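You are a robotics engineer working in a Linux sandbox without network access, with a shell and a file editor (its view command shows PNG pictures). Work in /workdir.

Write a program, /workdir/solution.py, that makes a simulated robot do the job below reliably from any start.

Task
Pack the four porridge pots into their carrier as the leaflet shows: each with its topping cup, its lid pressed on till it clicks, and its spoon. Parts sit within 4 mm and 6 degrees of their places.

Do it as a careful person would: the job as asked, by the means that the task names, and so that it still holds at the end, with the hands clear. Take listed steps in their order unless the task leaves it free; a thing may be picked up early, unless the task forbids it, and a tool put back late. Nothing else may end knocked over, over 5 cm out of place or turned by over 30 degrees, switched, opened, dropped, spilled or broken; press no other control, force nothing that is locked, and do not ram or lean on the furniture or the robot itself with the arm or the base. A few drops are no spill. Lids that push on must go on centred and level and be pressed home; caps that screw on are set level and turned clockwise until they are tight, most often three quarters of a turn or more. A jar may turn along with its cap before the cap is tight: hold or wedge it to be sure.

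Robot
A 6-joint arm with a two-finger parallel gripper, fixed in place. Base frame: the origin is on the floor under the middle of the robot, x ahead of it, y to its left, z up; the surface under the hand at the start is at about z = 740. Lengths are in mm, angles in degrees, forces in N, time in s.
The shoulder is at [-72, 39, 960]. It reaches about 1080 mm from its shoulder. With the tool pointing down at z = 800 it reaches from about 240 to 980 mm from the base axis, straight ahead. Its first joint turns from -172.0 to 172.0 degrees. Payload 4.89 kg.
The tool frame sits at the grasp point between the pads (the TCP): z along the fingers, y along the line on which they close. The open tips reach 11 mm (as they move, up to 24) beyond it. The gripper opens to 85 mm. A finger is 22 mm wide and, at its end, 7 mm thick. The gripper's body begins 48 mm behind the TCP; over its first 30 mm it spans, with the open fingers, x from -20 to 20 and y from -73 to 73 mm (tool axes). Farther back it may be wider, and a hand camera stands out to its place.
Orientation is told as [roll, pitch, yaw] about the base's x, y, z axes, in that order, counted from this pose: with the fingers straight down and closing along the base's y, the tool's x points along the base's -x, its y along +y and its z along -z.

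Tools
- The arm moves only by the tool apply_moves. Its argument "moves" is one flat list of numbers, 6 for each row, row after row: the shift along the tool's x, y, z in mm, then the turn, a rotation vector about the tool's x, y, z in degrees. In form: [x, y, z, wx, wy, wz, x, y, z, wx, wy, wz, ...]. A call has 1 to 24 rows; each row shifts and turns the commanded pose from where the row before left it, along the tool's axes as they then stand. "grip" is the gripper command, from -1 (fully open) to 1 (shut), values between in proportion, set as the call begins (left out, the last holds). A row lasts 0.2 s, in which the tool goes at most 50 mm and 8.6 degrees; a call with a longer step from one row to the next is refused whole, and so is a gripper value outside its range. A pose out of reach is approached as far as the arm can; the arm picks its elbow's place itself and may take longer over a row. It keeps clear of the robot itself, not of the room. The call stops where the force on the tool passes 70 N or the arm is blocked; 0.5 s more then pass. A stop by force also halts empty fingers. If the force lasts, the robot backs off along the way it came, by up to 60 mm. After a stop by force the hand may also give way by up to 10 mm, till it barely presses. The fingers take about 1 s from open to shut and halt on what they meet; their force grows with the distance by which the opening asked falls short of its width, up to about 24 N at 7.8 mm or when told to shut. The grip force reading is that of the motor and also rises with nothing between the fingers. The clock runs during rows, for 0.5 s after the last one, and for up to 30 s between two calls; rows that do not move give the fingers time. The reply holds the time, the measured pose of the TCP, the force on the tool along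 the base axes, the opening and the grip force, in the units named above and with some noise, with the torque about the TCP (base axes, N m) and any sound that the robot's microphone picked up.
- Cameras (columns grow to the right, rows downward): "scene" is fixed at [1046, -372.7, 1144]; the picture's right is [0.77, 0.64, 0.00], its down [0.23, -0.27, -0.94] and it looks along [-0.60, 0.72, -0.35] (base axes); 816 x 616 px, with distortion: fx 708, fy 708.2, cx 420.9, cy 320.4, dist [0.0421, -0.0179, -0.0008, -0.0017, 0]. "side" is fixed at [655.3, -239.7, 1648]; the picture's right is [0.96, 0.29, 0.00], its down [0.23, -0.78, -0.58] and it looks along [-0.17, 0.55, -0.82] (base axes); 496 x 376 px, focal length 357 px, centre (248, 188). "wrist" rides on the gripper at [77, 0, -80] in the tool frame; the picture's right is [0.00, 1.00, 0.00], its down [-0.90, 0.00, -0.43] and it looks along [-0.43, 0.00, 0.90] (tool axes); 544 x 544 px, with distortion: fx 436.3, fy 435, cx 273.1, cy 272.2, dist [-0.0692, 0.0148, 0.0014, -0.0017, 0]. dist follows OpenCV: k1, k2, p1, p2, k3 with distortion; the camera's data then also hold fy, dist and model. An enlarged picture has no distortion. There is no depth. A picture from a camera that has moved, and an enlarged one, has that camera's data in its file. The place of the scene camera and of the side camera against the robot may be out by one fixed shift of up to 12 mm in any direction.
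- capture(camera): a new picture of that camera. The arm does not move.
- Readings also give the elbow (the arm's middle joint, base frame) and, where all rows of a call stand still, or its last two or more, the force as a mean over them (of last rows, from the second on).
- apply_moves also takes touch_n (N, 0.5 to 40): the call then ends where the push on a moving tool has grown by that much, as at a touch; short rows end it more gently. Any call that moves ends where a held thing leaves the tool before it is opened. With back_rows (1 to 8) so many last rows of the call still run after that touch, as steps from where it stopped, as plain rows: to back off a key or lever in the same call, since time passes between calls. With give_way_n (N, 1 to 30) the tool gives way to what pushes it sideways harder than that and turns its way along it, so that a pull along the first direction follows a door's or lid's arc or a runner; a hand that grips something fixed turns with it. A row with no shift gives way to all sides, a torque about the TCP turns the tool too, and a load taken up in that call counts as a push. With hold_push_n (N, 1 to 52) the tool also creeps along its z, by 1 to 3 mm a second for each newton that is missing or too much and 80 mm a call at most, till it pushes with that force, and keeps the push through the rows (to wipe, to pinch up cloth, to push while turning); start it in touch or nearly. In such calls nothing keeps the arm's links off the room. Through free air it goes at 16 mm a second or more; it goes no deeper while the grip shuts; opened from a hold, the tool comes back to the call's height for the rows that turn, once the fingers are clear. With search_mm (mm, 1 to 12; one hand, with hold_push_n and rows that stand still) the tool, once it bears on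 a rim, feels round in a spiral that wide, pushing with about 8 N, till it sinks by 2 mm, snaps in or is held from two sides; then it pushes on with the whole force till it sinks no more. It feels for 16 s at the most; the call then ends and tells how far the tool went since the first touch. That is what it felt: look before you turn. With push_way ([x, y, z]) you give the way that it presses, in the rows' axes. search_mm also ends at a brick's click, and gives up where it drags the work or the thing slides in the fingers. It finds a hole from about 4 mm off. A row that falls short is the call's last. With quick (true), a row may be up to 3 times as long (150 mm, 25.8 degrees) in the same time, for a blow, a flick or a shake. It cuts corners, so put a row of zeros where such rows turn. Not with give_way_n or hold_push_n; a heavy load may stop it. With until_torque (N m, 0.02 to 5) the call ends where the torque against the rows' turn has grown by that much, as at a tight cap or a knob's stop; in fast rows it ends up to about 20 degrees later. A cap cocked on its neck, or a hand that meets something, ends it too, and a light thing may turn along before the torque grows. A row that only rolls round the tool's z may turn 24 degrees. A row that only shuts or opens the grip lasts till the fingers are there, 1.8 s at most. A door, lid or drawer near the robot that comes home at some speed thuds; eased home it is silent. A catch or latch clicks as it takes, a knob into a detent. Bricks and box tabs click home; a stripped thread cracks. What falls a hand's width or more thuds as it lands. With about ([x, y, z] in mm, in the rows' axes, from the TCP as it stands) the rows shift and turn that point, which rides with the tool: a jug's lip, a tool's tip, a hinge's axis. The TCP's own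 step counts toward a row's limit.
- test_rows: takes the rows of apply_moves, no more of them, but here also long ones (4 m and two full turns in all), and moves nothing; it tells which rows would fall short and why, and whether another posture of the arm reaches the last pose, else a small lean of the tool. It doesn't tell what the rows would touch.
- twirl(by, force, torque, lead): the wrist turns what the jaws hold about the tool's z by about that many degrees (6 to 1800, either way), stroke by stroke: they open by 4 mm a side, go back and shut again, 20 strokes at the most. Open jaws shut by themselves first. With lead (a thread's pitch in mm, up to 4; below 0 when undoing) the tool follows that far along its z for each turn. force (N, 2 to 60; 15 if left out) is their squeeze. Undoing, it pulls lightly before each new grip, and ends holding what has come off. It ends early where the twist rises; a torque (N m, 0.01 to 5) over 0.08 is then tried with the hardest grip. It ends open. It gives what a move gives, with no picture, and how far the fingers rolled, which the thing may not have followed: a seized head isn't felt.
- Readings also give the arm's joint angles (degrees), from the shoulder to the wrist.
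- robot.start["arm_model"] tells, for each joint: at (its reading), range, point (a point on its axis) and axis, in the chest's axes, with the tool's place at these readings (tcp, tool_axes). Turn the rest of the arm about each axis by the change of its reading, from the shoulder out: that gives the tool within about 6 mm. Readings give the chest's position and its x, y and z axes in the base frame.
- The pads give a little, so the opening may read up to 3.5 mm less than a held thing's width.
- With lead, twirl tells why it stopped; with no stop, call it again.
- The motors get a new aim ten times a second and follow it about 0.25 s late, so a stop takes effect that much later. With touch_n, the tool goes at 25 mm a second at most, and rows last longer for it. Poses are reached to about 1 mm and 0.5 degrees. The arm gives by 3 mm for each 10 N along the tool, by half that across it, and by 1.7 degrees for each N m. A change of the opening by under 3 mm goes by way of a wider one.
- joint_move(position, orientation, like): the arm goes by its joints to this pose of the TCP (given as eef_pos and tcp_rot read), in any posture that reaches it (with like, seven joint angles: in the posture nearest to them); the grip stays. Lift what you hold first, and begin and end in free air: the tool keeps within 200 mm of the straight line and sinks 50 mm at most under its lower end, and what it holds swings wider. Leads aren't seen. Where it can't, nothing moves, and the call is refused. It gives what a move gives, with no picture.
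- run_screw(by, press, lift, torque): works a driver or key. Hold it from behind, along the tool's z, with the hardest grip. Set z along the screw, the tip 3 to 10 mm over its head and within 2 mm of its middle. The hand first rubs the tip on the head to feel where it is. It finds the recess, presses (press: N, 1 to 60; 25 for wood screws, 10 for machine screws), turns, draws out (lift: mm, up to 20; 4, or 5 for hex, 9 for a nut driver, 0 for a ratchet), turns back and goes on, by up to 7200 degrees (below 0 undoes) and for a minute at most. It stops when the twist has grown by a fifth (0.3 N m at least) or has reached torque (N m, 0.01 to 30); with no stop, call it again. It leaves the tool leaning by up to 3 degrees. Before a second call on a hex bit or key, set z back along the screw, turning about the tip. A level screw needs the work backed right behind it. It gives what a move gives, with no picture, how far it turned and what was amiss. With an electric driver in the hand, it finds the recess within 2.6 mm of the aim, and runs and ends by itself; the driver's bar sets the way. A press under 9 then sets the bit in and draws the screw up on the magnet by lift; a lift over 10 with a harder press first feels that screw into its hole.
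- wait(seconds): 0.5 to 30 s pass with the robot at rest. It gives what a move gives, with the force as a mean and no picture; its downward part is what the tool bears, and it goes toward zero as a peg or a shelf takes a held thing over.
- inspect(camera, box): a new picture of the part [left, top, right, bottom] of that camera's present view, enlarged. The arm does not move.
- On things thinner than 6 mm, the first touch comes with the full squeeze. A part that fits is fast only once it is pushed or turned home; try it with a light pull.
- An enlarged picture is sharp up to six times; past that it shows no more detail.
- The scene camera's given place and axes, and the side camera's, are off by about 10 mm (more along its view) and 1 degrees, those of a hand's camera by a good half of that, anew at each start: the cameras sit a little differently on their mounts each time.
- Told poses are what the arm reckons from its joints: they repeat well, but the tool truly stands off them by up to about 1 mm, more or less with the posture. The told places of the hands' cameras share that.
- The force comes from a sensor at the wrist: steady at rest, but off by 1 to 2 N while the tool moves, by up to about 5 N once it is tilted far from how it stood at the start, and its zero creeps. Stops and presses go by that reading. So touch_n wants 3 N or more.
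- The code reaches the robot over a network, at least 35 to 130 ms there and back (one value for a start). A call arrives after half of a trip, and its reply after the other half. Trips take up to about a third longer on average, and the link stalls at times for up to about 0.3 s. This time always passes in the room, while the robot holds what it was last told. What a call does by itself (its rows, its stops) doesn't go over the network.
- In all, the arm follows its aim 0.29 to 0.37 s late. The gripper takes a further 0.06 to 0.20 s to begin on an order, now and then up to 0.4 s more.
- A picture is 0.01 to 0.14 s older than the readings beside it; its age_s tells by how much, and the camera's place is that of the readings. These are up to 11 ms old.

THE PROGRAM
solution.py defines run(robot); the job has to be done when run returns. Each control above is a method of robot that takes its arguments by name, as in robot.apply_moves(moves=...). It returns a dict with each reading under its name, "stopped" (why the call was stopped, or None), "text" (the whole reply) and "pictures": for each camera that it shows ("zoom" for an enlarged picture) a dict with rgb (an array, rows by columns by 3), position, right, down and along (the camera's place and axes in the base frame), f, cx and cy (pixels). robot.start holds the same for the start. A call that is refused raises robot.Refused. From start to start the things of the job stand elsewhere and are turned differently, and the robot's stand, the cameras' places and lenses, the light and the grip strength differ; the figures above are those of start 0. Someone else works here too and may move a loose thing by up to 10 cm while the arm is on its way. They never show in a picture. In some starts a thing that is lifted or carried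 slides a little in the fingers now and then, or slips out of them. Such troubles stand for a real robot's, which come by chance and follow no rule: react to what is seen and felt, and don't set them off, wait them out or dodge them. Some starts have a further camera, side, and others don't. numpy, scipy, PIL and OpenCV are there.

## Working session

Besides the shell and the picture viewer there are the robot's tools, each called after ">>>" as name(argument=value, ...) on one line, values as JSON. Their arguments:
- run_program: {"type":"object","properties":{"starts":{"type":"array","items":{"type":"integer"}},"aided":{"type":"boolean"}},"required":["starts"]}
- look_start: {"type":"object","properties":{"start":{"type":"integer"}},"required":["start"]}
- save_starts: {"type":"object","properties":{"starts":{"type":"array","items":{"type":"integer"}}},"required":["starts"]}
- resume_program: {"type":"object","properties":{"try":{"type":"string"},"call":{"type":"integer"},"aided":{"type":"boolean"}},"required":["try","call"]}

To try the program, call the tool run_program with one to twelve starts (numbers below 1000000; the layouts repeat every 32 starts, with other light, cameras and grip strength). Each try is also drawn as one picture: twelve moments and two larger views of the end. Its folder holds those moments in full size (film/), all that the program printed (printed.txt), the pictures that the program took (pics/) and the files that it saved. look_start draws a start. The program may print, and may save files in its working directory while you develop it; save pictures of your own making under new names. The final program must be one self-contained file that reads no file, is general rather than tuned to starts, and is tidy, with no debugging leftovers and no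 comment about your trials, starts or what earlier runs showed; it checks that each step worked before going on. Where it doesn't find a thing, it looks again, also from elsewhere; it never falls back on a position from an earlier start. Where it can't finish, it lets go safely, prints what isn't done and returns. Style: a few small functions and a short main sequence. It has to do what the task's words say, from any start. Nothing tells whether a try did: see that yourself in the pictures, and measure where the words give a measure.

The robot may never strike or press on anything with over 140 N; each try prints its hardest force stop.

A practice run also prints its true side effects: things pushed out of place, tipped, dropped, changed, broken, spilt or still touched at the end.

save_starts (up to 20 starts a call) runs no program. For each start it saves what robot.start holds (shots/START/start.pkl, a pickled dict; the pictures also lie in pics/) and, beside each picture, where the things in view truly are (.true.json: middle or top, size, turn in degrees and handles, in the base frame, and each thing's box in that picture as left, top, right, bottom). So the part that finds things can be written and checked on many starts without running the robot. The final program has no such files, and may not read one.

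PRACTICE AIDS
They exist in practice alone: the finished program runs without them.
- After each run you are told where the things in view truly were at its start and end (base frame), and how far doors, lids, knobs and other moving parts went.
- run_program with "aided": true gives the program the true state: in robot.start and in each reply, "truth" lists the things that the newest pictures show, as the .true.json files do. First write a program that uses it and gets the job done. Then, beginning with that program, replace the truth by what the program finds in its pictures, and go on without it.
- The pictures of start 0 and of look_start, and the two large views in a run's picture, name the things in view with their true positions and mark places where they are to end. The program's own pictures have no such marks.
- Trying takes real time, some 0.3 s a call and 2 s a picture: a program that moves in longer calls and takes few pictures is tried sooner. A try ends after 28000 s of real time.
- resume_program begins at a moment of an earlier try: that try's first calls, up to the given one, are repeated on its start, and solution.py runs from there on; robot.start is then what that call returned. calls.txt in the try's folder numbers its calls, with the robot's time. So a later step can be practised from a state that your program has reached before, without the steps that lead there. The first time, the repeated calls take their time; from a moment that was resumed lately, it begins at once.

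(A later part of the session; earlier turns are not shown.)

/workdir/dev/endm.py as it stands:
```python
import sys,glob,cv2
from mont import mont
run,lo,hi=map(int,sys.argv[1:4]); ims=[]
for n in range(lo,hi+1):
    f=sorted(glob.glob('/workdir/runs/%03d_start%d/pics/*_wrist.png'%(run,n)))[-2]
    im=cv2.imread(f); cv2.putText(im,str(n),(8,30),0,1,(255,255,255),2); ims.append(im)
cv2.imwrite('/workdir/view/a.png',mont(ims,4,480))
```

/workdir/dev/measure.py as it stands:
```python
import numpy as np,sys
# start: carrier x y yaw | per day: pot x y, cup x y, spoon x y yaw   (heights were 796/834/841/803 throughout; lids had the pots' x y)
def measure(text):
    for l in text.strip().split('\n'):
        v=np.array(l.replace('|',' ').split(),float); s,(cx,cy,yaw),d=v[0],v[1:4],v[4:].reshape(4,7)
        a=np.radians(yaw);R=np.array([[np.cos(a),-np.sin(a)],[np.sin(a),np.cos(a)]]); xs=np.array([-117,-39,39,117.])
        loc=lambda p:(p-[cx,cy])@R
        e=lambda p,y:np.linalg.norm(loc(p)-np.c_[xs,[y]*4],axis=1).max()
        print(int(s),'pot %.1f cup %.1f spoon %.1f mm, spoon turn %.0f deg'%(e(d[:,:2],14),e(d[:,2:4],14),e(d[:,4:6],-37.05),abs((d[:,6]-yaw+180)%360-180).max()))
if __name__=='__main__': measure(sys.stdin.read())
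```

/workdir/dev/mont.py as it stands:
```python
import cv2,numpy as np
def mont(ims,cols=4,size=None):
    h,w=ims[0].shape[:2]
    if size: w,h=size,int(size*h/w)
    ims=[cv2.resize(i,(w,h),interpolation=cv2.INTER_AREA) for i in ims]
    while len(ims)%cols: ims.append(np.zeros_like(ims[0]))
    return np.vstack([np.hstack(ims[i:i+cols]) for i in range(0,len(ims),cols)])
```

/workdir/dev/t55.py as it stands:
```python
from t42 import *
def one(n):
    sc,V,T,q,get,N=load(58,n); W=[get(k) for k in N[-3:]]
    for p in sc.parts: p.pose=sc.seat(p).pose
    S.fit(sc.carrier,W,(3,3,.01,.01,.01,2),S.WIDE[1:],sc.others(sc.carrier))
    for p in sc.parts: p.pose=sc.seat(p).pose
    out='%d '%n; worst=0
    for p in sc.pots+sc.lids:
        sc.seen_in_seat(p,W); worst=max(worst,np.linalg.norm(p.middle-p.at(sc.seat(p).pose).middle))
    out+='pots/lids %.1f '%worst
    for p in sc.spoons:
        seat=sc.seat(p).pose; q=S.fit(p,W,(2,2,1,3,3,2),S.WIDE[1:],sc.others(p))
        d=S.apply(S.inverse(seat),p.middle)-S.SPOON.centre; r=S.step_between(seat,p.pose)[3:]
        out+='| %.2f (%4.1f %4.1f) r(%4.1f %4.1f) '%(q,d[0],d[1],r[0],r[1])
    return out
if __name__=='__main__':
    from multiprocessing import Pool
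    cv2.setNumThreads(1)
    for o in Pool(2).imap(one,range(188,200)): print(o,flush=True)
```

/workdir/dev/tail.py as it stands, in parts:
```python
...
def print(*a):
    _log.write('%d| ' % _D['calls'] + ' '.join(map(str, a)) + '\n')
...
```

>>> run_program(starts=[200,201,202,203,204,205,206,207,208,209,210,211])

```text
start 200: the program ran to its end; ended at 592 s after 294 calls; force stops 0; side effects: none; picture: runs/061_start200/film.png
truly, at the start (base frame, mm): pot carrier middle [422.0, 606.0, 756.0], turned -41.0 degrees; porridge pot middle [269.0, 566.0, 782.0], turned -78.0 degrees; hazelnut cup middle [104.0, 613.0, 754.0], turned 113.0 degrees; porridge spoon middle [142.0, 677.0, 804.0], turned -45.0 degrees; porridge pot middle [119.0, 933.0, 782.0], turned -97.0 degrees; chocolate cup middle [355.0, 505.0, 754.0], turned -114.0 degrees; porridge spoon middle [71.0, 747.0, 804.0], turned -45.0 degrees; porridge pot middle [202.0, 836.0, 792.0], turned -73.0 degrees; raspberry cup middle [52.0, 867.0, 754.0], turned -178.0 degrees; porridge spoon middle [496.0, 323.0, 804.0], turned -45.0 degrees; porridge pot middle [438.0, 782.0, 767.0], turned 51.0 degrees; banana cup middle [612.0, 450.0, 764.0], turned -133.0 degrees; porridge spoon middle [566.0, 252.0, 804.0], turned -45.0 degrees; pot lid middle [747.0, 332.0, 759.0], turned 23.0 degrees; pot lid middle [619.0, 585.0, 750.0], turned 142.0 degrees; pot lid middle [430.0, 374.0, 756.0], turned 119.0 degrees
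truly, at the end (base frame, mm): pot carrier middle [422.0, 606.0, 756.0], turned -41.0 degrees; porridge pot middle [344.0, 694.0, 796.0], turned -79.0 degrees; hazelnut cup middle [344.0, 694.0, 834.0], turned 141.0 degrees; porridge spoon middle [309.0, 655.0, 803.0], turned -41.0 degrees; porridge pot middle [402.0, 643.0, 796.0], turned -88.0 degrees; chocolate cup middle [402.0, 644.0, 834.0], turned -115.0 degrees; porridge spoon middle [367.0, 604.0, 803.0], turned -41.0 degrees; porridge pot middle [462.0, 592.0, 796.0], turned -94.0 degrees; raspberry cup middle [462.0, 591.0, 834.0], turned 142.0 degrees; porridge spoon middle [428.0, 551.0, 803.0], turned -42.0 degrees; porridge pot middle [520.0, 540.0, 796.0], turned -148.0 degrees; banana cup middle [520.0, 540.0, 834.0], turned -124.0 degrees; porridge spoon middle [486.0, 502.0, 803.0], turned -43.0 degrees; pot lid middle [344.0, 694.0, 841.0], turned 66.0 degrees; pot lid middle [402.0, 643.0, 841.0], turned 98.0 degrees; pot lid middle [462.0, 592.0, 841.0], turned 132.0 degrees

start 201: the program ran to its end; ended at 712 s after 336 calls; force stops 0; side effects: none; picture: runs/061_start201/film.png
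truly, at the start (base frame, mm): pot carrier middle [451.0, 423.0, 756.0], turned 41.0 degrees; porridge pot middle [161.0, 692.0, 782.0], turned 113.0 degrees; hazelnut cup middle [501.0, 267.0, 754.0], turned 88.0 degrees; porridge spoon middle [248.0, 500.0, 804.0], turned -45.0 degrees; porridge pot middle [278.0, 738.0, 792.0], turned -28.0 degrees; chocolate cup middle [611.0, 68.0, 754.0], turned 125.0 degrees; porridge spoon middle [177.0, 570.0, 804.0], turned -45.0 degrees; porridge pot middle [299.0, 568.0, 792.0], turned -10.0 degrees; raspberry cup middle [207.0, 465.0, 754.0], turned -165.0 degrees; porridge spoon middle [602.0, 146.0, 804.0], turned -45.0 degrees; porridge pot middle [420.0, 829.0, 767.0], turned 138.0 degrees; banana cup middle [695.0, 442.0, 754.0], turned -136.0 degrees; porridge spoon middle [672.0, 76.0, 804.0], turned -45.0 degrees; pot lid middle [760.0, 210.0, 760.0], turned -46.0 degrees; pot lid middle [899.0, 153.0, 750.0], turned 103.0 degrees; pot lid middle [810.0, 71.0, 750.0], turned 172.0 degrees
truly, at the end (base frame, mm): pot carrier middle [451.0, 423.0, 756.0], turned 41.0 degrees; porridge pot middle [355.0, 357.0, 796.0], turned 73.0 degrees; hazelnut cup middle [355.0, 357.0, 834.0], turned 97.0 degrees; porridge spoon middle [388.0, 318.0, 803.0], turned 40.0 degrees; porridge pot middle [413.0, 409.0, 796.0], turned -57.0 degrees; chocolate cup middle [413.0, 409.0, 834.0], turned -25.0 degrees; porridge spoon middle [445.0, 369.0, 803.0], turned 41.0 degrees; porridge pot middle [473.0, 459.0, 796.0], turned -30.0 degrees; raspberry cup middle [473.0, 459.0, 834.0], turned 86.0 degrees; porridge spoon middle [504.0, 419.0, 803.0], turned 41.0 degrees; porridge pot middle [531.0, 510.0, 796.0], turned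 -114.0 degrees; banana cup middle [531.0, 510.0, 834.0], turned -126.0 degrees; porridge spoon middle [563.0, 471.0, 803.0], turned 42.0 degrees; pot lid middle [355.0, 357.0, 841.0], turned -16.0 degrees; pot lid middle [413.0, 409.0, 841.0], turned 53.0 degrees; pot lid middle [473.0, 459.0, 841.0], turned -67.0 degrees

start 202: the program ran to its end; ended at 625 s after 314 calls; force stops 0; side effects: none; picture: runs/061_start202/film.png
truly, at the start (base frame, mm): pot carrier middle [448.0, 437.0, 756.0], turned -126.0 degrees; porridge pot middle [-33.0, 726.0, 787.0], turned 49.0 degrees; hazelnut cup middle [293.0, 491.0, 754.0], turned -113.0 degrees; porridge spoon middle [93.0, 579.0, 804.0], turned -46.0 degrees; porridge pot middle [261.0, 718.0, 792.0], turned -170.0 degrees; chocolate cup middle [464.0, 127.0, 754.0], turned -159.0 degrees; porridge spoon middle [23.0, 651.0, 804.0], turned -46.0 degrees; porridge pot middle [63.0, 834.0, 782.0], turned -72.0 degrees; raspberry cup middle [224.0, 539.0, 754.0], turned 47.0 degrees; porridge spoon middle [480.0, 210.0, 804.0], turned -42.0 degrees; porridge pot middle [276.0, 854.0, 782.0], turned 46.0 degrees; banana cup middle [648.0, 118.0, 759.0], turned -7.0 degrees; porridge spoon middle [554.0, 143.0, 804.0], turned -42.0 degrees; pot lid middle [641.0, 427.0, 760.0], turned -166.0 degrees; pot lid middle [735.0, 189.0, 750.0], turned 14.0 degrees; pot lid middle [795.0, 304.0, 756.0], turned 12.0 degrees
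truly, at the end (base frame, mm): pot carrier middle [448.0, 437.0, 756.0], turned -126.0 degrees; porridge pot middle [528.0, 523.0, 796.0], turned -3.0 degrees; hazelnut cup middle [528.0, 523.0, 834.0], turned -129.0 degrees; porridge spoon middle [486.0, 554.0, 803.0], turned -126.0 degrees; porridge pot middle [481.0, 460.0, 796.0], turned 164.0 degrees; chocolate cup middle [481.0, 460.0, 834.0], turned -125.0 degrees; porridge spoon middle [441.0, 491.0, 803.0], turned -125.0 degrees; porridge pot middle [435.0, 398.0, 796.0], turned -119.0 degrees; raspberry cup middle [436.0, 398.0, 834.0], turned 21.0 degrees; porridge spoon middle [394.0, 427.0, 803.0], turned -127.0 degrees; porridge pot middle [390.0, 333.0, 796.0], turned 10.0 degrees; banana cup middle [390.0, 333.0, 834.0], turned 35.0 degrees; porridge spoon middle [349.0, 366.0, 803.0], turned -126.0 degrees; pot lid middle [528.0, 523.0, 841.0], turned -152.0 degrees; pot lid middle [481.0, 460.0, 841.0], turned 118.0 degrees; pot lid middle [435.0, 398.0, 841.0], turned 36.0 degrees

start 203: the program ran to its end; ended at 787 s after 379 calls; force stops 0; side effects: none; picture: runs/061_start203/film.png
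truly, at the start (base frame, mm): pot carrier middle [454.0, 494.0, 756.0], turned -46.0 degrees; porridge pot middle [462.0, 677.0, 782.0], turned 62.0 degrees; hazelnut cup middle [256.0, 446.0, 754.0], turned -12.0 degrees; porridge spoon middle [177.0, 570.0, 804.0], turned -45.0 degrees; porridge pot middle [152.0, 892.0, 767.0], turned -145.0 degrees; chocolate cup middle [616.0, 35.0, 759.0], turned -147.0 degrees; porridge spoon middle [107.0, 641.0, 804.0], turned -45.0 degrees; porridge pot middle [362.0, 830.0, 782.0], turned -128.0 degrees; raspberry cup middle [188.0, 721.0, 764.0], turned 142.0 degrees; porridge spoon middle [537.0, 181.0, 804.0], turned -48.0 degrees; porridge pot middle [393.0, 740.0, 792.0], turned 157.0 degrees; banana cup middle [355.0, 379.0, 754.0], turned 47.0 degrees; porridge spoon middle [603.0, 107.0, 804.0], turned -48.0 degrees; pot lid middle [667.0, 434.0, 750.0], turned 54.0 degrees; pot lid middle [596.0, 214.0, 760.0], turned 77.0 degrees; pot lid middle [849.0, 371.0, 750.0], turned -153.0 degrees
truly, at the end (base frame, mm): pot carrier middle [454.0, 494.0, 756.0], turned -46.0 degrees; porridge pot middle [382.0, 589.0, 796.0], turned 46.0 degrees; hazelnut cup middle [382.0, 589.0, 834.0], turned 21.0 degrees; porridge spoon middle [346.0, 553.0, 803.0], turned -47.0 degrees; porridge pot middle [437.0, 532.0, 796.0], turned 95.0 degrees; chocolate cup middle [437.0, 533.0, 834.0], turned -92.0 degrees; porridge spoon middle [400.0, 496.0, 803.0], turned -48.0 degrees; porridge pot middle [491.0, 476.0, 796.0], turned -154.0 degrees; raspberry cup middle [492.0, 476.0, 834.0], turned 117.0 degrees; porridge spoon middle [452.0, 439.0, 803.0], turned -47.0 degrees; porridge pot middle [545.0, 418.0, 796.0],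 turned -180.0 degrees; banana cup middle [544.0, 419.0, 834.0], turned 50.0 degrees; porridge spoon middle [509.0, 385.0, 803.0], turned -48.0 degrees; pot lid middle [382.0, 589.0, 841.0], turned 37.0 degrees; pot lid middle [437.0, 532.0, 841.0], turned 111.0 degrees; pot lid middle [491.0, 476.0, 841.0], turned -129.0 degrees
Setback: the hazelnut cup wasn't between the fingers.

start 204: the program ran to its end; ended at 657 s after 317 calls; force stops 0; side effects: none; picture: runs/061_start204/film.png
truly, at the start (base frame, mm): pot carrier middle [650.0, 499.0, 756.0], turned -136.0 degrees; porridge pot middle [554.0, 870.0, 782.0], turned 78.0 degrees; hazelnut cup middle [575.0, 591.0, 754.0], turned 17.0 degrees; porridge spoon middle [340.0, 609.0, 804.0], turned -44.0 degrees; porridge pot middle [489.0, 778.0, 792.0], turned -43.0 degrees; chocolate cup middle [918.0, 185.0, 754.0], turned -90.0 degrees; porridge spoon middle [268.0, 679.0, 804.0], turned -44.0 degrees; porridge pot middle [431.0, 949.0, 787.0], turned -72.0 degrees; raspberry cup middle [213.0, 739.0, 760.0], turned 175.0 degrees; porridge spoon middle [708.0, 252.0, 804.0], turned -45.0 degrees; porridge pot middle [291.0, 843.0, 782.0], turned -71.0 degrees; banana cup middle [965.0, 347.0, 764.0], turned 37.0 degrees; porridge spoon middle [778.0, 182.0, 804.0], turned -45.0 degrees; pot lid middle [616.0, 275.0, 750.0], turned -73.0 degrees; pot lid middle [827.0, 514.0, 750.0], turned -67.0 degrees; pot lid middle [774.0, 103.0, 750.0], turned 117.0 degrees
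truly, at the end (base frame, mm): pot carrier middle [650.0, 499.0, 756.0], turned -136.0 degrees; porridge pot middle [743.0, 571.0, 796.0], turned 32.0 degrees; hazelnut cup middle [743.0, 571.0, 834.0], turned 21.0 degrees; porridge spoon middle [708.0, 607.0, 803.0], turned -136.0 degrees; porridge pot middle [688.0, 516.0, 796.0], turned -68.0 degrees; chocolate cup middle [687.0, 516.0, 834.0], turned -66.0 degrees; porridge spoon middle [652.0, 553.0, 803.0], turned -136.0 degrees; porridge pot middle [631.0, 462.0, 796.0], turned -175.0 degrees; raspberry cup middle [631.0, 462.0, 834.0], turned 127.0 degrees; porridge spoon middle [596.0, 499.0, 803.0], turned -136.0 degrees; porridge pot middle [575.0, 409.0, 796.0], turned -108.0 degrees; banana cup middle [575.0, 409.0, 834.0], turned 70.0 degrees; porridge spoon middle [540.0, 445.0, 803.0], turned -135.0 degrees; pot lid middle [743.0, 571.0, 841.0], turned -30.0 degrees; pot lid middle [688.0, 516.0, 841.0], turned -83.0 degrees; pot lid middle [631.0, 462.0, 841.0], turned 162.0 degrees

start 205: the program ran to its end; ended at 633 s after 303 calls; force stops 0; side effects: none; picture: runs/061_start205/film.png
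truly, at the start (base frame, mm): pot carrier middle [541.0, 442.0, 756.0], turned -48.0 degrees; porridge pot middle [355.0, 330.0, 782.0], turned 136.0 degrees; hazelnut cup middle [462.0, 360.0, 754.0], turned -129.0 degrees; porridge spoon middle [229.0, 503.0, 804.0], turned -40.0 degrees; porridge pot middle [153.0, 721.0, 782.0], turned -156.0 degrees; chocolate cup middle [693.0, -13.0, 754.0], turned -155.0 degrees; porridge spoon middle [152.0, 568.0, 804.0], turned -40.0 degrees; porridge pot middle [360.0, 847.0, 767.0], turned 137.0 degrees; raspberry cup middle [471.0, 738.0, 754.0], turned 113.0 degrees; porridge spoon middle [602.0, 146.0, 804.0], turned -45.0 degrees; porridge pot middle [220.0, 652.0, 792.0], turned -112.0 degrees; banana cup middle [440.0, 269.0, 754.0], turned -123.0 degrees; porridge spoon middle [672.0, 76.0, 804.0], turned -45.0 degrees; pot lid middle [762.0, 189.0, 760.0], turned -132.0 degrees; pot lid middle [672.0, 231.0, 760.0], turned -108.0 degrees; pot lid middle [907.0, 164.0, 750.0], turned 113.0 degrees
truly, at the end (base frame, mm): pot carrier middle [541.0, 442.0, 756.0], turned -48.0 degrees; porridge pot middle [474.0, 538.0, 796.0], turned 148.0 degrees; hazelnut cup middle [474.0, 538.0, 834.0], turned -47.0 degrees; porridge spoon middle [435.0, 504.0, 803.0], turned -48.0 degrees; porridge pot middle [526.0, 480.0, 796.0], turned -144.0 degrees; chocolate cup middle [525.0, 481.0, 834.0], turned -56.0 degrees; porridge spoon middle [487.0, 445.0, 803.0], turned -49.0 degrees; porridge pot middle [577.0, 423.0, 796.0], turned -140.0 degrees; raspberry cup middle [577.0, 423.0, 834.0], turned 76.0 degrees; porridge spoon middle [539.0, 388.0, 803.0], turned -48.0 degrees; porridge pot middle [629.0, 363.0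, 796.0], turned -150.0 degrees; banana cup middle [629.0, 363.0, 834.0], turned -121.0 degrees; porridge spoon middle [591.0, 329.0, 803.0], turned -49.0 degrees; pot lid middle [474.0, 538.0, 841.0], turned -91.0 degrees; pot lid middle [526.0, 480.0, 841.0], turned -87.0 degrees; pot lid middle [577.0, 423.0, 841.0], turned 125.0 degrees

start 206: the program ran to its end; ended at 618 s after 287 calls; force stops 0; side effects: none; picture: runs/061_start206/film.png
truly, at the start (base frame, mm): pot carrier middle [488.0, 532.0, 756.0], turned 140.0 degrees; porridge pot middle [371.0, 387.0, 782.0], turned -94.0 degrees; hazelnut cup middle [97.0, 560.0, 754.0], turned -47.0 degrees; porridge spoon middle [177.0, 571.0, 804.0], turned -45.0 degrees; porridge pot middle [287.0, 702.0, 792.0], turned -135.0 degrees; chocolate cup middle [618.0, 77.0, 759.0], turned -113.0 degrees; porridge spoon middle [107.0, 641.0, 804.0], turned -45.0 degrees; porridge pot middle [266.0, 854.0, 792.0], turned 35.0 degrees; raspberry cup middle [241.0, 475.0, 754.0], turned 31.0 degrees; porridge spoon middle [531.0, 217.0, 804.0], turned -45.0 degrees; porridge pot middle [170.0, 776.0, 792.0], turned -26.0 degrees; banana cup middle [745.0, 394.0, 764.0], turned -12.0 degrees; porridge spoon middle [602.0, 146.0, 804.0], turned -45.0 degrees; pot lid middle [714.0, 127.0, 755.0], turned 166.0 degrees; pot lid middle [630.0, 238.0, 760.0], turned 23.0 degrees; pot lid middle [457.0, 310.0, 750.0], turned 139.0 degrees
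truly, at the end (base frame, mm): pot carrier middle [488.0, 532.0, 756.0], turned 140.0 degrees; porridge pot middle [568.0, 446.0, 796.0], turned -105.0 degrees; hazelnut cup middle [568.0, 446.0, 834.0], turned -87.0 degrees; porridge spoon middle [601.0, 485.0, 803.0], turned 139.0 degrees; porridge pot middle [509.0, 496.0, 796.0], turned 155.0 degrees; chocolate cup middle [510.0, 497.0, 834.0], turned -64.0 degrees; porridge spoon middle [543.0, 535.0, 803.0], turned 140.0 degrees; porridge pot middle [450.0, 547.0, 796.0], turned 5.0 degrees; raspberry cup middle [450.0, 547.0, 834.0], turned 20.0 degrees; porridge spoon middle [483.0, 585.0, 803.0], turned 140.0 degrees; porridge pot middle [389.0, 597.0, 796.0], turned -56.0 degrees; banana cup middle [390.0, 597.0, 834.0], turned 17.0 degrees; porridge spoon middle [423.0, 635.0, 803.0], turned 140.0 degrees; pot lid middle [568.0, 446.0, 841.0], turned -164.0 degrees; pot lid middle [509.0, 496.0, 841.0], turned 73.0 degrees; pot lid middle [450.0, 547.0, 841.0], turned 148.0 degrees

start 207: the program ran to its end; ended at 640 s after 305 calls; force stops 0; side effects: none; picture: runs/061_start207/film.png
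truly, at the start (base frame, mm): pot carrier middle [428.0, 538.0, 756.0], turned -45.0 degrees; porridge pot middle [223.0, 663.0, 792.0], turned -68.0 degrees; hazelnut cup middle [34.0, 759.0, 759.0], turned -50.0 degrees; porridge spoon middle [142.0, 606.0, 804.0], turned -45.0 degrees; porridge pot middle [244.0, 547.0, 782.0], turned -19.0 degrees; chocolate cup middle [660.0, 146.0, 754.0], turned -58.0 degrees; porridge spoon middle [71.0, 677.0, 804.0], turned -45.0 degrees; porridge pot middle [263.0, 819.0, 792.0], turned -126.0 degrees; raspberry cup middle [86.0, 586.0, 754.0], turned 7.0 degrees; porridge spoon middle [496.0, 256.0, 804.0], turned -46.0 degrees; porridge pot middle [434.0, 690.0, 767.0], turned 44.0 degrees; banana cup middle [629.0, 264.0, 764.0], turned 42.0 degrees; porridge spoon middle [565.0, 184.0, 804.0], turned -46.0 degrees; pot lid middle [316.0, 424.0, 750.0], turned -103.0 degrees; pot lid middle [658.0, 440.0, 760.0], turned -22.0 degrees; pot lid middle [788.0, 316.0, 760.0], turned -50.0 degrees
truly, at the end (base frame, mm): pot carrier middle [428.0, 538.0, 756.0], turned -45.0 degrees; porridge pot middle [355.0, 631.0, 796.0], turned -82.0 degrees; hazelnut cup middle [355.0, 631.0, 834.0], turned -87.0 degrees; porridge spoon middle [319.0, 594.0, 803.0], turned -45.0 degrees; porridge pot middle [410.0, 577.0, 796.0], turned 6.0 degrees; chocolate cup middle [410.0, 577.0, 834.0], turned -13.0 degrees; porridge spoon middle [374.0, 538.0, 803.0], turned -45.0 degrees; porridge pot middle [465.0, 521.0, 796.0], turned -141.0 degrees; raspberry cup middle [464.0, 522.0, 834.0], turned -68.0 degrees; porridge spoon middle [429.0, 483.0, 803.0], turned -45.0 degrees; porridge pot middle [520.0, 466.0, 796.0], turned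 171.0 degrees; banana cup middle [520.0, 466.0, 834.0], turned 68.0 degrees; porridge spoon middle [485.0, 430.0, 803.0], turned -46.0 degrees; pot lid middle [355.0, 631.0, 841.0], turned -88.0 degrees; pot lid middle [410.0, 577.0, 841.0], turned -8.0 degrees; pot lid middle [465.0, 521.0, 841.0], turned -24.0 degrees

start 208: the program ran to its end; ended at 643 s after 307 calls; force stops 0; side effects: none; picture: runs/061_start208/film.png
truly, at the start (base frame, mm): pot carrier middle [569.0, 538.0, 756.0], turned -45.0 degrees; porridge pot middle [211.0, 704.0, 792.0], turned -130.0 degrees; hazelnut cup middle [325.0, 639.0, 764.0], turned 46.0 degrees; porridge spoon middle [250.0, 603.0, 804.0], turned -43.0 degrees; porridge pot middle [171.0, 807.0, 782.0], turned 128.0 degrees; chocolate cup middle [484.0, 436.0, 754.0], turned -173.0 degrees; porridge spoon middle [176.0, 671.0, 804.0], turned -43.0 degrees; porridge pot middle [333.0, 896.0, 792.0], turned 136.0 degrees; raspberry cup middle [308.0, 546.0, 760.0], turned -102.0 degrees; porridge spoon middle [637.0, 252.0, 804.0], turned -45.0 degrees; porridge pot middle [461.0, 877.0, 767.0], turned -56.0 degrees; banana cup middle [386.0, 500.0, 754.0], turned -107.0 degrees; porridge spoon middle [708.0, 182.0, 804.0], turned -45.0 degrees; pot lid middle [909.0, 421.0, 750.0], turned -135.0 degrees; pot lid middle [964.0, 292.0, 750.0], turned 101.0 degrees; pot lid middle [720.0, 365.0, 760.0], turned 100.0 degrees
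truly, at the end (base frame, mm): pot carrier middle [569.0, 538.0, 756.0], turned -45.0 degrees; porridge pot middle [497.0, 632.0, 796.0], turned -145.0 degrees; hazelnut cup middle [496.0, 632.0, 834.0], turned 41.0 degrees; porridge spoon middle [460.0, 594.0, 803.0], turned -45.0 degrees; porridge pot middle [550.0, 576.0, 796.0], turned 142.0 degrees; chocolate cup middle [550.0, 576.0, 834.0], turned -169.0 degrees; porridge spoon middle [516.0, 539.0, 803.0], turned -45.0 degrees; porridge pot middle [607.0, 522.0, 796.0], turned 152.0 degrees; raspberry cup middle [607.0, 521.0, 834.0], turned -95.0 degrees; porridge spoon middle [571.0, 484.0, 803.0], turned -45.0 degrees; porridge pot middle [662.0, 464.0, 796.0], turned 17.0 degrees; banana cup middle [662.0, 465.0, 834.0], turned -122.0 degrees; porridge spoon middle [625.0, 429.0, 803.0], turned -45.0 degrees; pot lid middle [497.0, 632.0, 841.0], turned -10.0 degrees; pot lid middle [550.0, 576.0, 841.0], turned 115.0 degrees; pot lid middle [607.0, 522.0, 841.0], turned 115.0 degrees

start 209: the program ran to its end; ended at 598 s after 289 calls; force stops 0; side effects: none; picture: runs/061_start209/film.png
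truly, at the start (base frame, mm): pot carrier middle [572.0, 448.0, 756.0], turned -141.0 degrees; porridge pot middle [470.0, 704.0, 792.0], turned -127.0 degrees; hazelnut cup middle [262.0, 497.0, 754.0], turned -134.0 degrees; porridge spoon middle [248.0, 570.0, 804.0], turned -45.0 degrees; porridge pot middle [400.0, 892.0, 782.0], turned -159.0 degrees; chocolate cup middle [798.0, 405.0, 764.0], turned -120.0 degrees; porridge spoon middle [177.0, 641.0, 804.0], turned -45.0 degrees; porridge pot middle [316.0, 757.0, 792.0], turned -74.0 degrees; raspberry cup middle [244.0, 695.0, 764.0], turned 72.0 degrees; porridge spoon middle [602.0, 217.0, 804.0], turned -45.0 degrees; porridge pot middle [446.0, 585.0, 782.0], turned -127.0 degrees; banana cup middle [767.0, 13.0, 754.0], turned 106.0 degrees; porridge spoon middle [672.0, 146.0, 804.0], turned -45.0 degrees; pot lid middle [636.0, 273.0, 760.0], turned 58.0 degrees; pot lid middle [801.0, 200.0, 760.0], turned -128.0 degrees; pot lid middle [916.0, 345.0, 750.0], turned -78.0 degrees
truly, at the end (base frame, mm): pot carrier middle [572.0, 448.0, 756.0], turned -141.0 degrees; porridge pot middle [673.0, 511.0, 796.0], turned -149.0 degrees; hazelnut cup middle [673.0, 511.0, 834.0], turned -175.0 degrees; porridge spoon middle [640.0, 551.0, 803.0], turned -142.0 degrees; porridge pot middle [611.0, 462.0, 796.0], turned 170.0 degrees; chocolate cup middle [611.0, 462.0, 834.0], turned -111.0 degrees; porridge spoon middle [579.0, 501.0, 803.0], turned -141.0 degrees; porridge pot middle [551.0, 412.0, 796.0], turned -105.0 degrees; raspberry cup middle [551.0, 411.0, 834.0], turned 39.0 degrees; porridge spoon middle [517.0, 453.0, 803.0], turned -141.0 degrees; porridge pot middle [490.0,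 363.0, 796.0], turned -150.0 degrees; banana cup middle [491.0, 363.0, 834.0], turned 144.0 degrees; porridge spoon middle [457.0, 404.0, 803.0], turned -141.0 degrees; pot lid middle [673.0, 511.0, 841.0], turned 87.0 degrees; pot lid middle [611.0, 462.0, 841.0], turned -99.0 degrees; pot lid middle [551.0, 412.0, 841.0], turned -80.0 degrees

start 210: the program ran to its end; ended at 551 s after 284 calls; force stops 0; side effects: none; picture: runs/061_start210/film.png
truly, at the start (base frame, mm): pot carrier middle [463.0, 574.0, 756.0], turned -45.0 degrees; porridge pot middle [265.0, 487.0, 782.0], turned 65.0 degrees; hazelnut cup middle [297.0, 752.0, 764.0], turned 132.0 degrees; porridge spoon middle [179.0, 641.0, 804.0], turned -39.0 degrees; porridge pot middle [149.0, 843.0, 792.0], turned 32.0 degrees; chocolate cup middle [745.0, 299.0, 764.0], turned -11.0 degrees; porridge spoon middle [102.0, 703.0, 804.0], turned -39.0 degrees; porridge pot middle [255.0, 933.0, 792.0], turned -25.0 degrees; raspberry cup middle [300.0, 594.0, 754.0], turned 122.0 degrees; porridge spoon middle [531.0, 288.0, 804.0], turned -45.0 degrees; porridge pot middle [337.0, 841.0, 792.0], turned -9.0 degrees; banana cup middle [513.0, 226.0, 754.0], turned -64.0 degrees; porridge spoon middle [602.0, 217.0, 804.0], turned -45.0 degrees; pot lid middle [636.0, 566.0, 750.0], turned 28.0 degrees; pot lid middle [460.0, 370.0, 750.0], turned 155.0 degrees; pot lid middle [566.0, 340.0, 760.0], turned 145.0 degrees
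truly, at the end (base frame, mm): pot carrier middle [463.0, 574.0, 756.0], turned -45.0 degrees; porridge pot middle [390.0, 667.0, 796.0], turned 70.0 degrees; hazelnut cup middle [390.0, 667.0, 834.0], turned 127.0 degrees; porridge spoon middle [353.0, 630.0, 803.0], turned -45.0 degrees; porridge pot middle [446.0, 611.0, 796.0], turned 38.0 degrees; chocolate cup middle [446.0, 611.0, 834.0], turned 15.0 degrees; porridge spoon middle [409.0, 576.0, 803.0], turned -45.0 degrees; porridge pot middle [501.0, 555.0, 796.0], turned -50.0 degrees; raspberry cup middle [502.0, 555.0, 834.0], turned 147.0 degrees; porridge spoon middle [464.0, 519.0, 803.0], turned -45.0 degrees; porridge pot middle [556.0, 502.0, 796.0], turned -43.0 degrees; banana cup middle [556.0, 502.0, 834.0], turned 1.0 degrees; porridge spoon middle [519.0, 465.0, 803.0], turned -45.0 degrees; pot lid middle [390.0, 667.0, 841.0], turned 49.0 degrees; pot lid middle [446.0, 611.0, 841.0], turned -74.0 degrees; pot lid middle [501.0, 555.0, 841.0], turned 140.0 degrees

start 211: the program ran to its end; ended at 660 s after 327 calls; force stops 0; side effects: none; picture: runs/061_start211/film.png
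truly, at the start (base frame, mm): pot carrier middle [503.0, 613.0, 756.0], turned -48.0 degrees; porridge pot middle [583.0, 699.0, 782.0], turned -78.0 degrees; hazelnut cup middle [279.0, 721.0, 764.0], turned -135.0 degrees; porridge spoon middle [213.0, 677.0, 804.0], turned -45.0 degrees; porridge pot middle [260.0, 588.0, 782.0], turned -9.0 degrees; chocolate cup middle [737.0, 207.0, 759.0], turned 164.0 degrees; porridge spoon middle [142.0, 747.0, 804.0], turned -45.0 degrees; porridge pot middle [258.0, 882.0, 792.0], turned -176.0 degrees; raspberry cup middle [135.0, 958.0, 754.0], turned -46.0 degrees; porridge spoon middle [583.0, 320.0, 804.0], turned -50.0 degrees; porridge pot middle [350.0, 930.0, 792.0], turned -75.0 degrees; banana cup middle [340.0, 518.0, 754.0], turned -175.0 degrees; porridge spoon middle [647.0, 243.0, 804.0], turned -50.0 degrees; pot lid middle [511.0, 340.0, 755.0], turned 52.0 degrees; pot lid middle [804.0, 257.0, 756.0], turned 50.0 degrees; pot lid middle [856.0, 420.0, 760.0], turned -62.0 degrees
truly, at the end (base frame, mm): pot carrier middle [503.0, 613.0, 756.0], turned -48.0 degrees; porridge pot middle [434.0, 709.0, 796.0], turned -74.0 degrees; hazelnut cup middle [433.0, 708.0, 834.0], turned -165.0 degrees; porridge spoon middle [397.0, 674.0, 803.0], turned -47.0 degrees; porridge pot middle [487.0, 652.0, 796.0], turned 13.0 degrees; chocolate cup middle [487.0, 652.0, 834.0], turned -87.0 degrees; porridge spoon middle [449.0, 617.0, 803.0], turned -48.0 degrees; porridge pot middle [540.0, 595.0, 796.0], turned 167.0 degrees; raspberry cup middle [540.0, 595.0, 834.0], turned -73.0 degrees; porridge spoon middle [501.0, 558.0, 803.0], turned -48.0 degrees; porridge pot middle [592.0, 538.0, 796.0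], turned -62.0 degrees; banana cup middle [593.0, 538.0, 834.0], turned 177.0 degrees; porridge spoon middle [555.0, 502.0, 803.0], turned -47.0 degrees; pot lid middle [434.0, 709.0, 841.0], turned 114.0 degrees; pot lid middle [487.0, 652.0, 841.0], turned 83.0 degrees; pot lid middle [540.0, 595.0, 841.0], turned -39.0 degrees
Setback: the hazelnut cup wasn't between the fingers.
```

>>> save_starts(starts=[200,201,202,203,204,205,206,207,208,209,210,211])

```text
shots/200: start.pkl, pics/000_scene.true.json, pics/000_wrist.true.json, pics/000_side.true.json
shots/201: start.pkl, pics/000_scene.true.json, pics/000_wrist.true.json, pics/000_side.true.json
shots/202: start.pkl, pics/000_scene.true.json, pics/000_wrist.true.json, pics/000_side.true.json
shots/203: start.pkl, pics/000_scene.true.json, pics/000_wrist.true.json, pics/000_side.true.json
shots/204: start.pkl, pics/000_scene.true.json, pics/000_wrist.true.json, pics/000_side.true.json
shots/205: start.pkl, pics/000_scene.true.json, pics/000_wrist.true.json, pics/000_side.true.json
shots/206: start.pkl, pics/000_scene.true.json, pics/000_wrist.true.json, pics/000_side.true.json
shots/207: start.pkl, pics/000_scene.true.json, pics/000_wrist.true.json, pics/000_side.true.json
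shots/208: start.pkl, pics/000_scene.true.json, pics/000_wrist.true.json, pics/000_side.true.json
shots/209: start.pkl, pics/000_scene.true.json, pics/000_wrist.true.json, pics/000_side.true.json
shots/210: start.pkl, pics/000_scene.true.json, pics/000_wrist.true.json, pics/000_side.true.json
shots/211: start.pkl, pics/000_scene.true.json, pics/000_wrist.true.json, pics/000_side.true.json
```

```bash
cd /workdir && python dev/measure.py <<'E'
200 422 606 -41 | 344 694 344 694 309 655 -41 | 402 643 402 644 367 604 -41 | 462 592 462 591 428 551 -42 | 520 540 520 540 486 502 -43
201 451 423 41 | 355 357 355 357 388 318 40 | 413 409 413 409 445 369 41 | 473 459 473 459 504 419 41 | 531 510 531 510 563 471 42
202 448 437 -126 | 528 523 528 523 486 554 -126 | 481 460 481 460 441 491 -125 | 435 398 436 398 394 427 -127 | 390 333 390 333 349 366 -126
203 454 494 -46 | 382 589 382 589 346 553 -47 | 437 532 437 533 400 496 -48 | 491 476 492 476 452 439 -47 | 545 418 544 419 509 385 -48
204 650 499 -136 | 743 571 743 571 708 607 -136 | 688 516 687 516 652 553 -136 | 631 462 631 462 596 499 -136 | 575 409 575 409 540 445 -135
205 541 442 -48 | 474 538 474 538 435 504 -48 | 526 480 525 481 487 445 -49 | 577 423 577 423 539 388 -48 | 629 363 629 363 591 329 -49
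206 488 532 140 | 568 446 568 446 601 485 139 | 509 496 510 497 543 535 140 | 450 547 450 547 483 585 140 | 389 597 390 597 423 635 140
207 428 538 -45 | 355 631 355 631 319 594 -45 | 410 577 410 577 374 538 -45 | 465 521 464 522 429 483 -45 | 520 466 520 466 485 430 -46
208 569 538 -45 | 497 632 496 632 460 594 -45 | 550 576 550 576 516 539 -45 | 607 522 607 521 571 484 -45 | 662 464 662 465 625 429 -45
209 572 448 -141 | 673 511 673 511 640 551 -142 | 611 462 611 462 579 501 -141 | 551 412 551 411 517 453 -141 | 490 363 491 363 457 404 -141
210 463 574 -45 | 390 667 390 667 353 630 -45 | 446 611 446 611 409 576 -45 | 501 555 502 555 464 519 -45 | 556 502 556 502 519 465 -45
211 503 613 -48 | 434 709 433 708 397 674 -47 | 487 652 487 652 449 617 -48 | 540 595 540 595 501 558 -48 | 592 538 593 538 555 502 -47
E
cd dev && sed -i 's/load(58,n)/load(61,n)/; s/range(188,200)/range(200,212)/' t55.py && timeout 550 python t55.py; python endm.py 61 200 211
```

```text
200 pot 1.7 cup 1.9 spoon 1.7 mm, spoon turn 2 deg
201 pot 1.8 cup 1.8 spoon 1.8 mm, spoon turn 1 deg
202 pot 1.6 cup 1.3 spoon 1.9 mm, spoon turn 1 deg
203 pot 1.6 cup 1.5 spoon 2.7 mm, spoon turn 2 deg
204 pot 1.5 cup 1.5 spoon 0.6 mm, spoon turn 1 deg
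205 pot 1.6 cup 1.6 spoon 1.5 mm, spoon turn 1 deg
206 pot 1.1 cup 1.4 spoon 1.3 mm, spoon turn 1 deg
207 pot 1.6 cup 2.2 spoon 1.4 mm, spoon turn 1 deg
208 pot 1.8 cup 1.4 spoon 0.9 mm, spoon turn 0 deg
209 pot 1.3 cup 1.7 spoon 1.6 mm, spoon turn 1 deg
210 pot 1.4 cup 2.0 spoon 1.3 mm, spoon turn 0 deg
211 pot 2.6 cup 2.9 spoon 1.4 mm, spoon turn 1 deg
200 pots/lids 1.2 | 0.76 (-0.7 -0.2) r( 0.1  0.4) | 0.76 (-0.7 -0.7) r( 0.1 -0.5) | 0.77 ( 1.0 -0.5) r( 0.0  0.0) | 0.65 (-0.6  0.6) r( 0.3  0.1) 
201 pots/lids 1.2 | 0.67 ( 0.4 -0.3) r( 0.1 -0.2) | 0.68 (-1.1  0.2) r(-0.3  0.2) | 0.73 (-1.4 -0.1) r(-0.2  0.2) | 0.60 (-2.0  0.0) r(-0.6  0.5) 
202 pots/lids 1.2 | 0.76 (-0.1 -0.7) r( 0.4  0.3) | 0.77 (-0.9 -0.1) r( 0.0  0.1) | 0.75 ( 0.8  0.6) r( 0.7 -0.4) | 0.68 (-1.2 -0.4) r( 0.7 -0.1) 
203 pots/lids 1.7 | 0.70 ( 0.2 -0.3) r(-0.1  1.2) | 0.71 ( 1.2 -0.2) r(-0.1 -0.5) | 0.74 (-0.2 -1.9) r( 2.2 -0.4) | 0.61 ( 0.4  2.3) r(-2.4  0.1) 
204 pots/lids 0.9 | 0.72 ( 0.2  0.2) r( 0.2  0.3) | 0.73 ( 0.2  0.3) r( 0.1 -0.0) | 0.70 ( 0.5  0.9) r( 0.7 -0.6) | 0.68 (-0.1  0.3) r( 0.5 -0.3) 
205 pots/lids 1.0 | 0.75 ( 0.3 -0.4) r(-0.0 -0.1) | 0.73 ( 0.9 -0.7) r( 0.0 -0.5) | 0.73 ( 0.2  0.6) r(-0.1 -0.4) | 0.67 ( 0.4 -0.7) r( 0.3 -0.1) 
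206 pots/lids 1.1 | 0.67 ( 0.4  0.2) r( 0.5  0.1) | 0.72 (-1.5 -0.6) r( 0.3  0.9) | 0.72 (-1.1  0.3) r( 0.4  0.3) | 0.63 ( 0.3  0.3) r( 0.4 -1.0) 
207 pots/lids 1.3 | 0.71 ( 0.6 -0.1) r( 0.1  0.9) | 0.67 ( 1.7 -0.3) r( 0.1  0.1) | 0.69 ( 0.5 -0.7) r( 0.3 -0.7) | 0.60 (-0.0  1.0) r(-0.8 -0.4) 
208 pots/lids 1.4 | 0.74 ( 0.5 -0.5) r( 0.1 -0.1) | 0.68 ( 0.8  0.0) r(-0.0 -0.6) | 0.71 ( 0.0  0.2) r( 0.1 -0.2) | 0.60 ( 0.2 -0.3) r( 0.1  0.1) 
209 pots/lids 1.4 | 0.75 ( 0.2 -0.9) r( 0.1 -0.2) | 0.72 ( 0.8  0.1) r( 0.5 -0.1) | 0.79 ( 1.1 -0.6) r( 0.8 -0.1) | 0.68 ( 0.5 -0.2) r( 1.2 -0.7) 
210 pots/lids 1.1 | 0.72 (-0.7 -0.6) r( 0.1  0.8) | 0.65 (-0.4  0.8) r( 0.2 -0.0) | 0.74 ( 0.4 -0.2) r( 0.8 -0.3) | 0.56 (-0.6  0.1) r( 0.8 -0.3) 
211 pots/lids 1.3 | 0.73 ( 1.2  0.2) r(-0.1  0.4) | 0.69 ( 0.7 -0.3) r(-0.2 -0.4) | 0.76 ( 0.6 -0.7) r( 0.4 -0.1) | 0.58 ( 0.6  1.1) r( 0.7 -0.4) 
```

View /workdir/view/a.png

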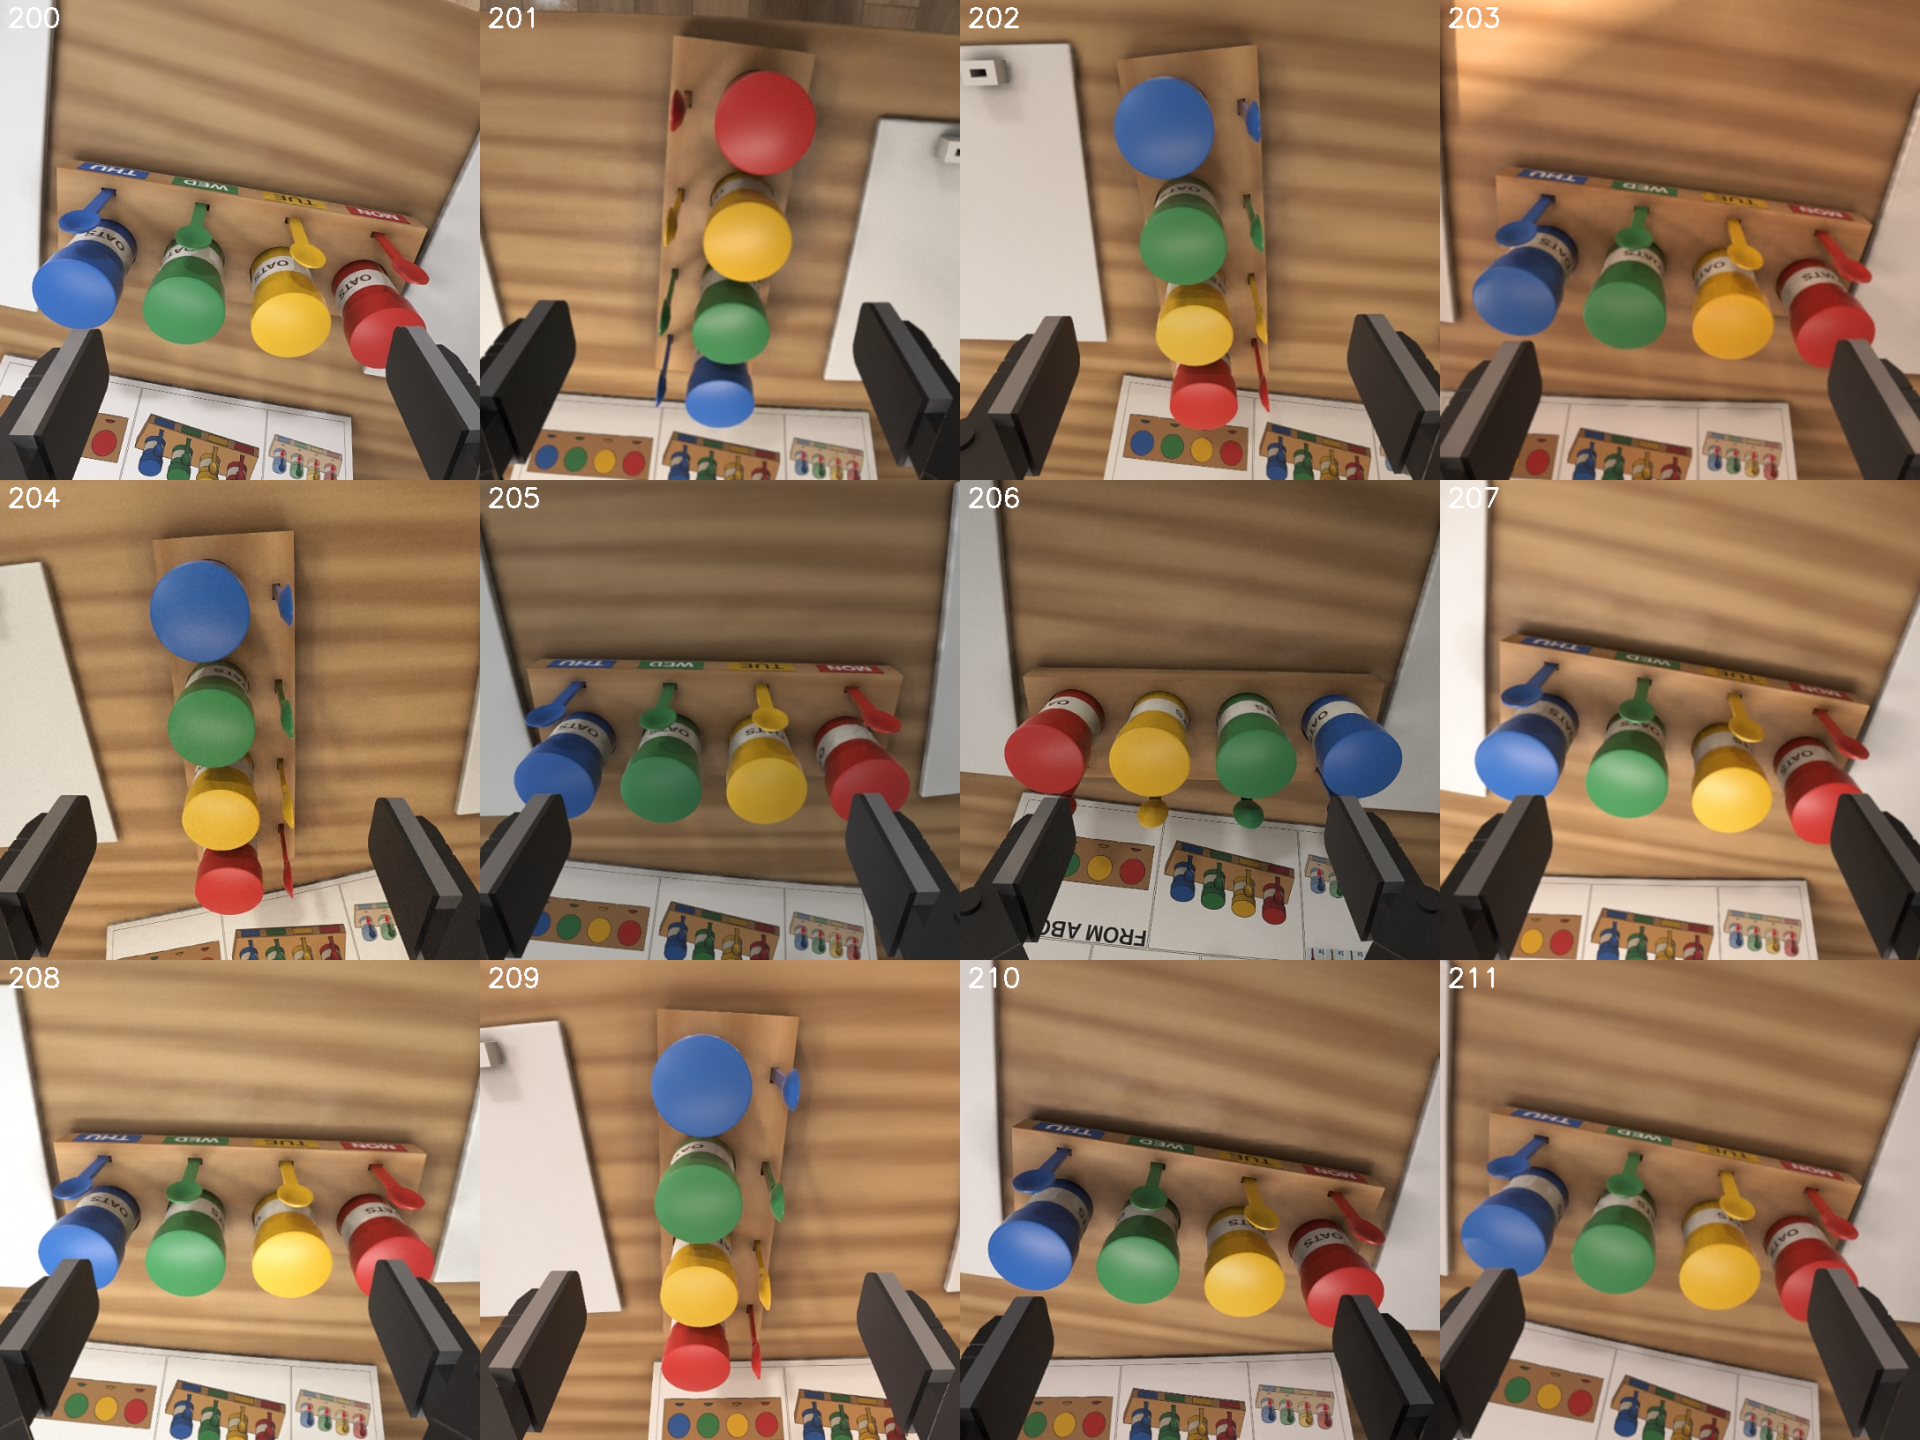

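```bash
cd /workdir && cmp solution.py src_v11/final.py && echo identical && python3 -c "import ast;ast.parse(open('solution.py').read());print('parses')" && wc -l solution.py && grep -n "open(\|truth\|pickle\|imwrite\|\.save(" solution.py
```

```text
identical
parses
1566 solution.py
```

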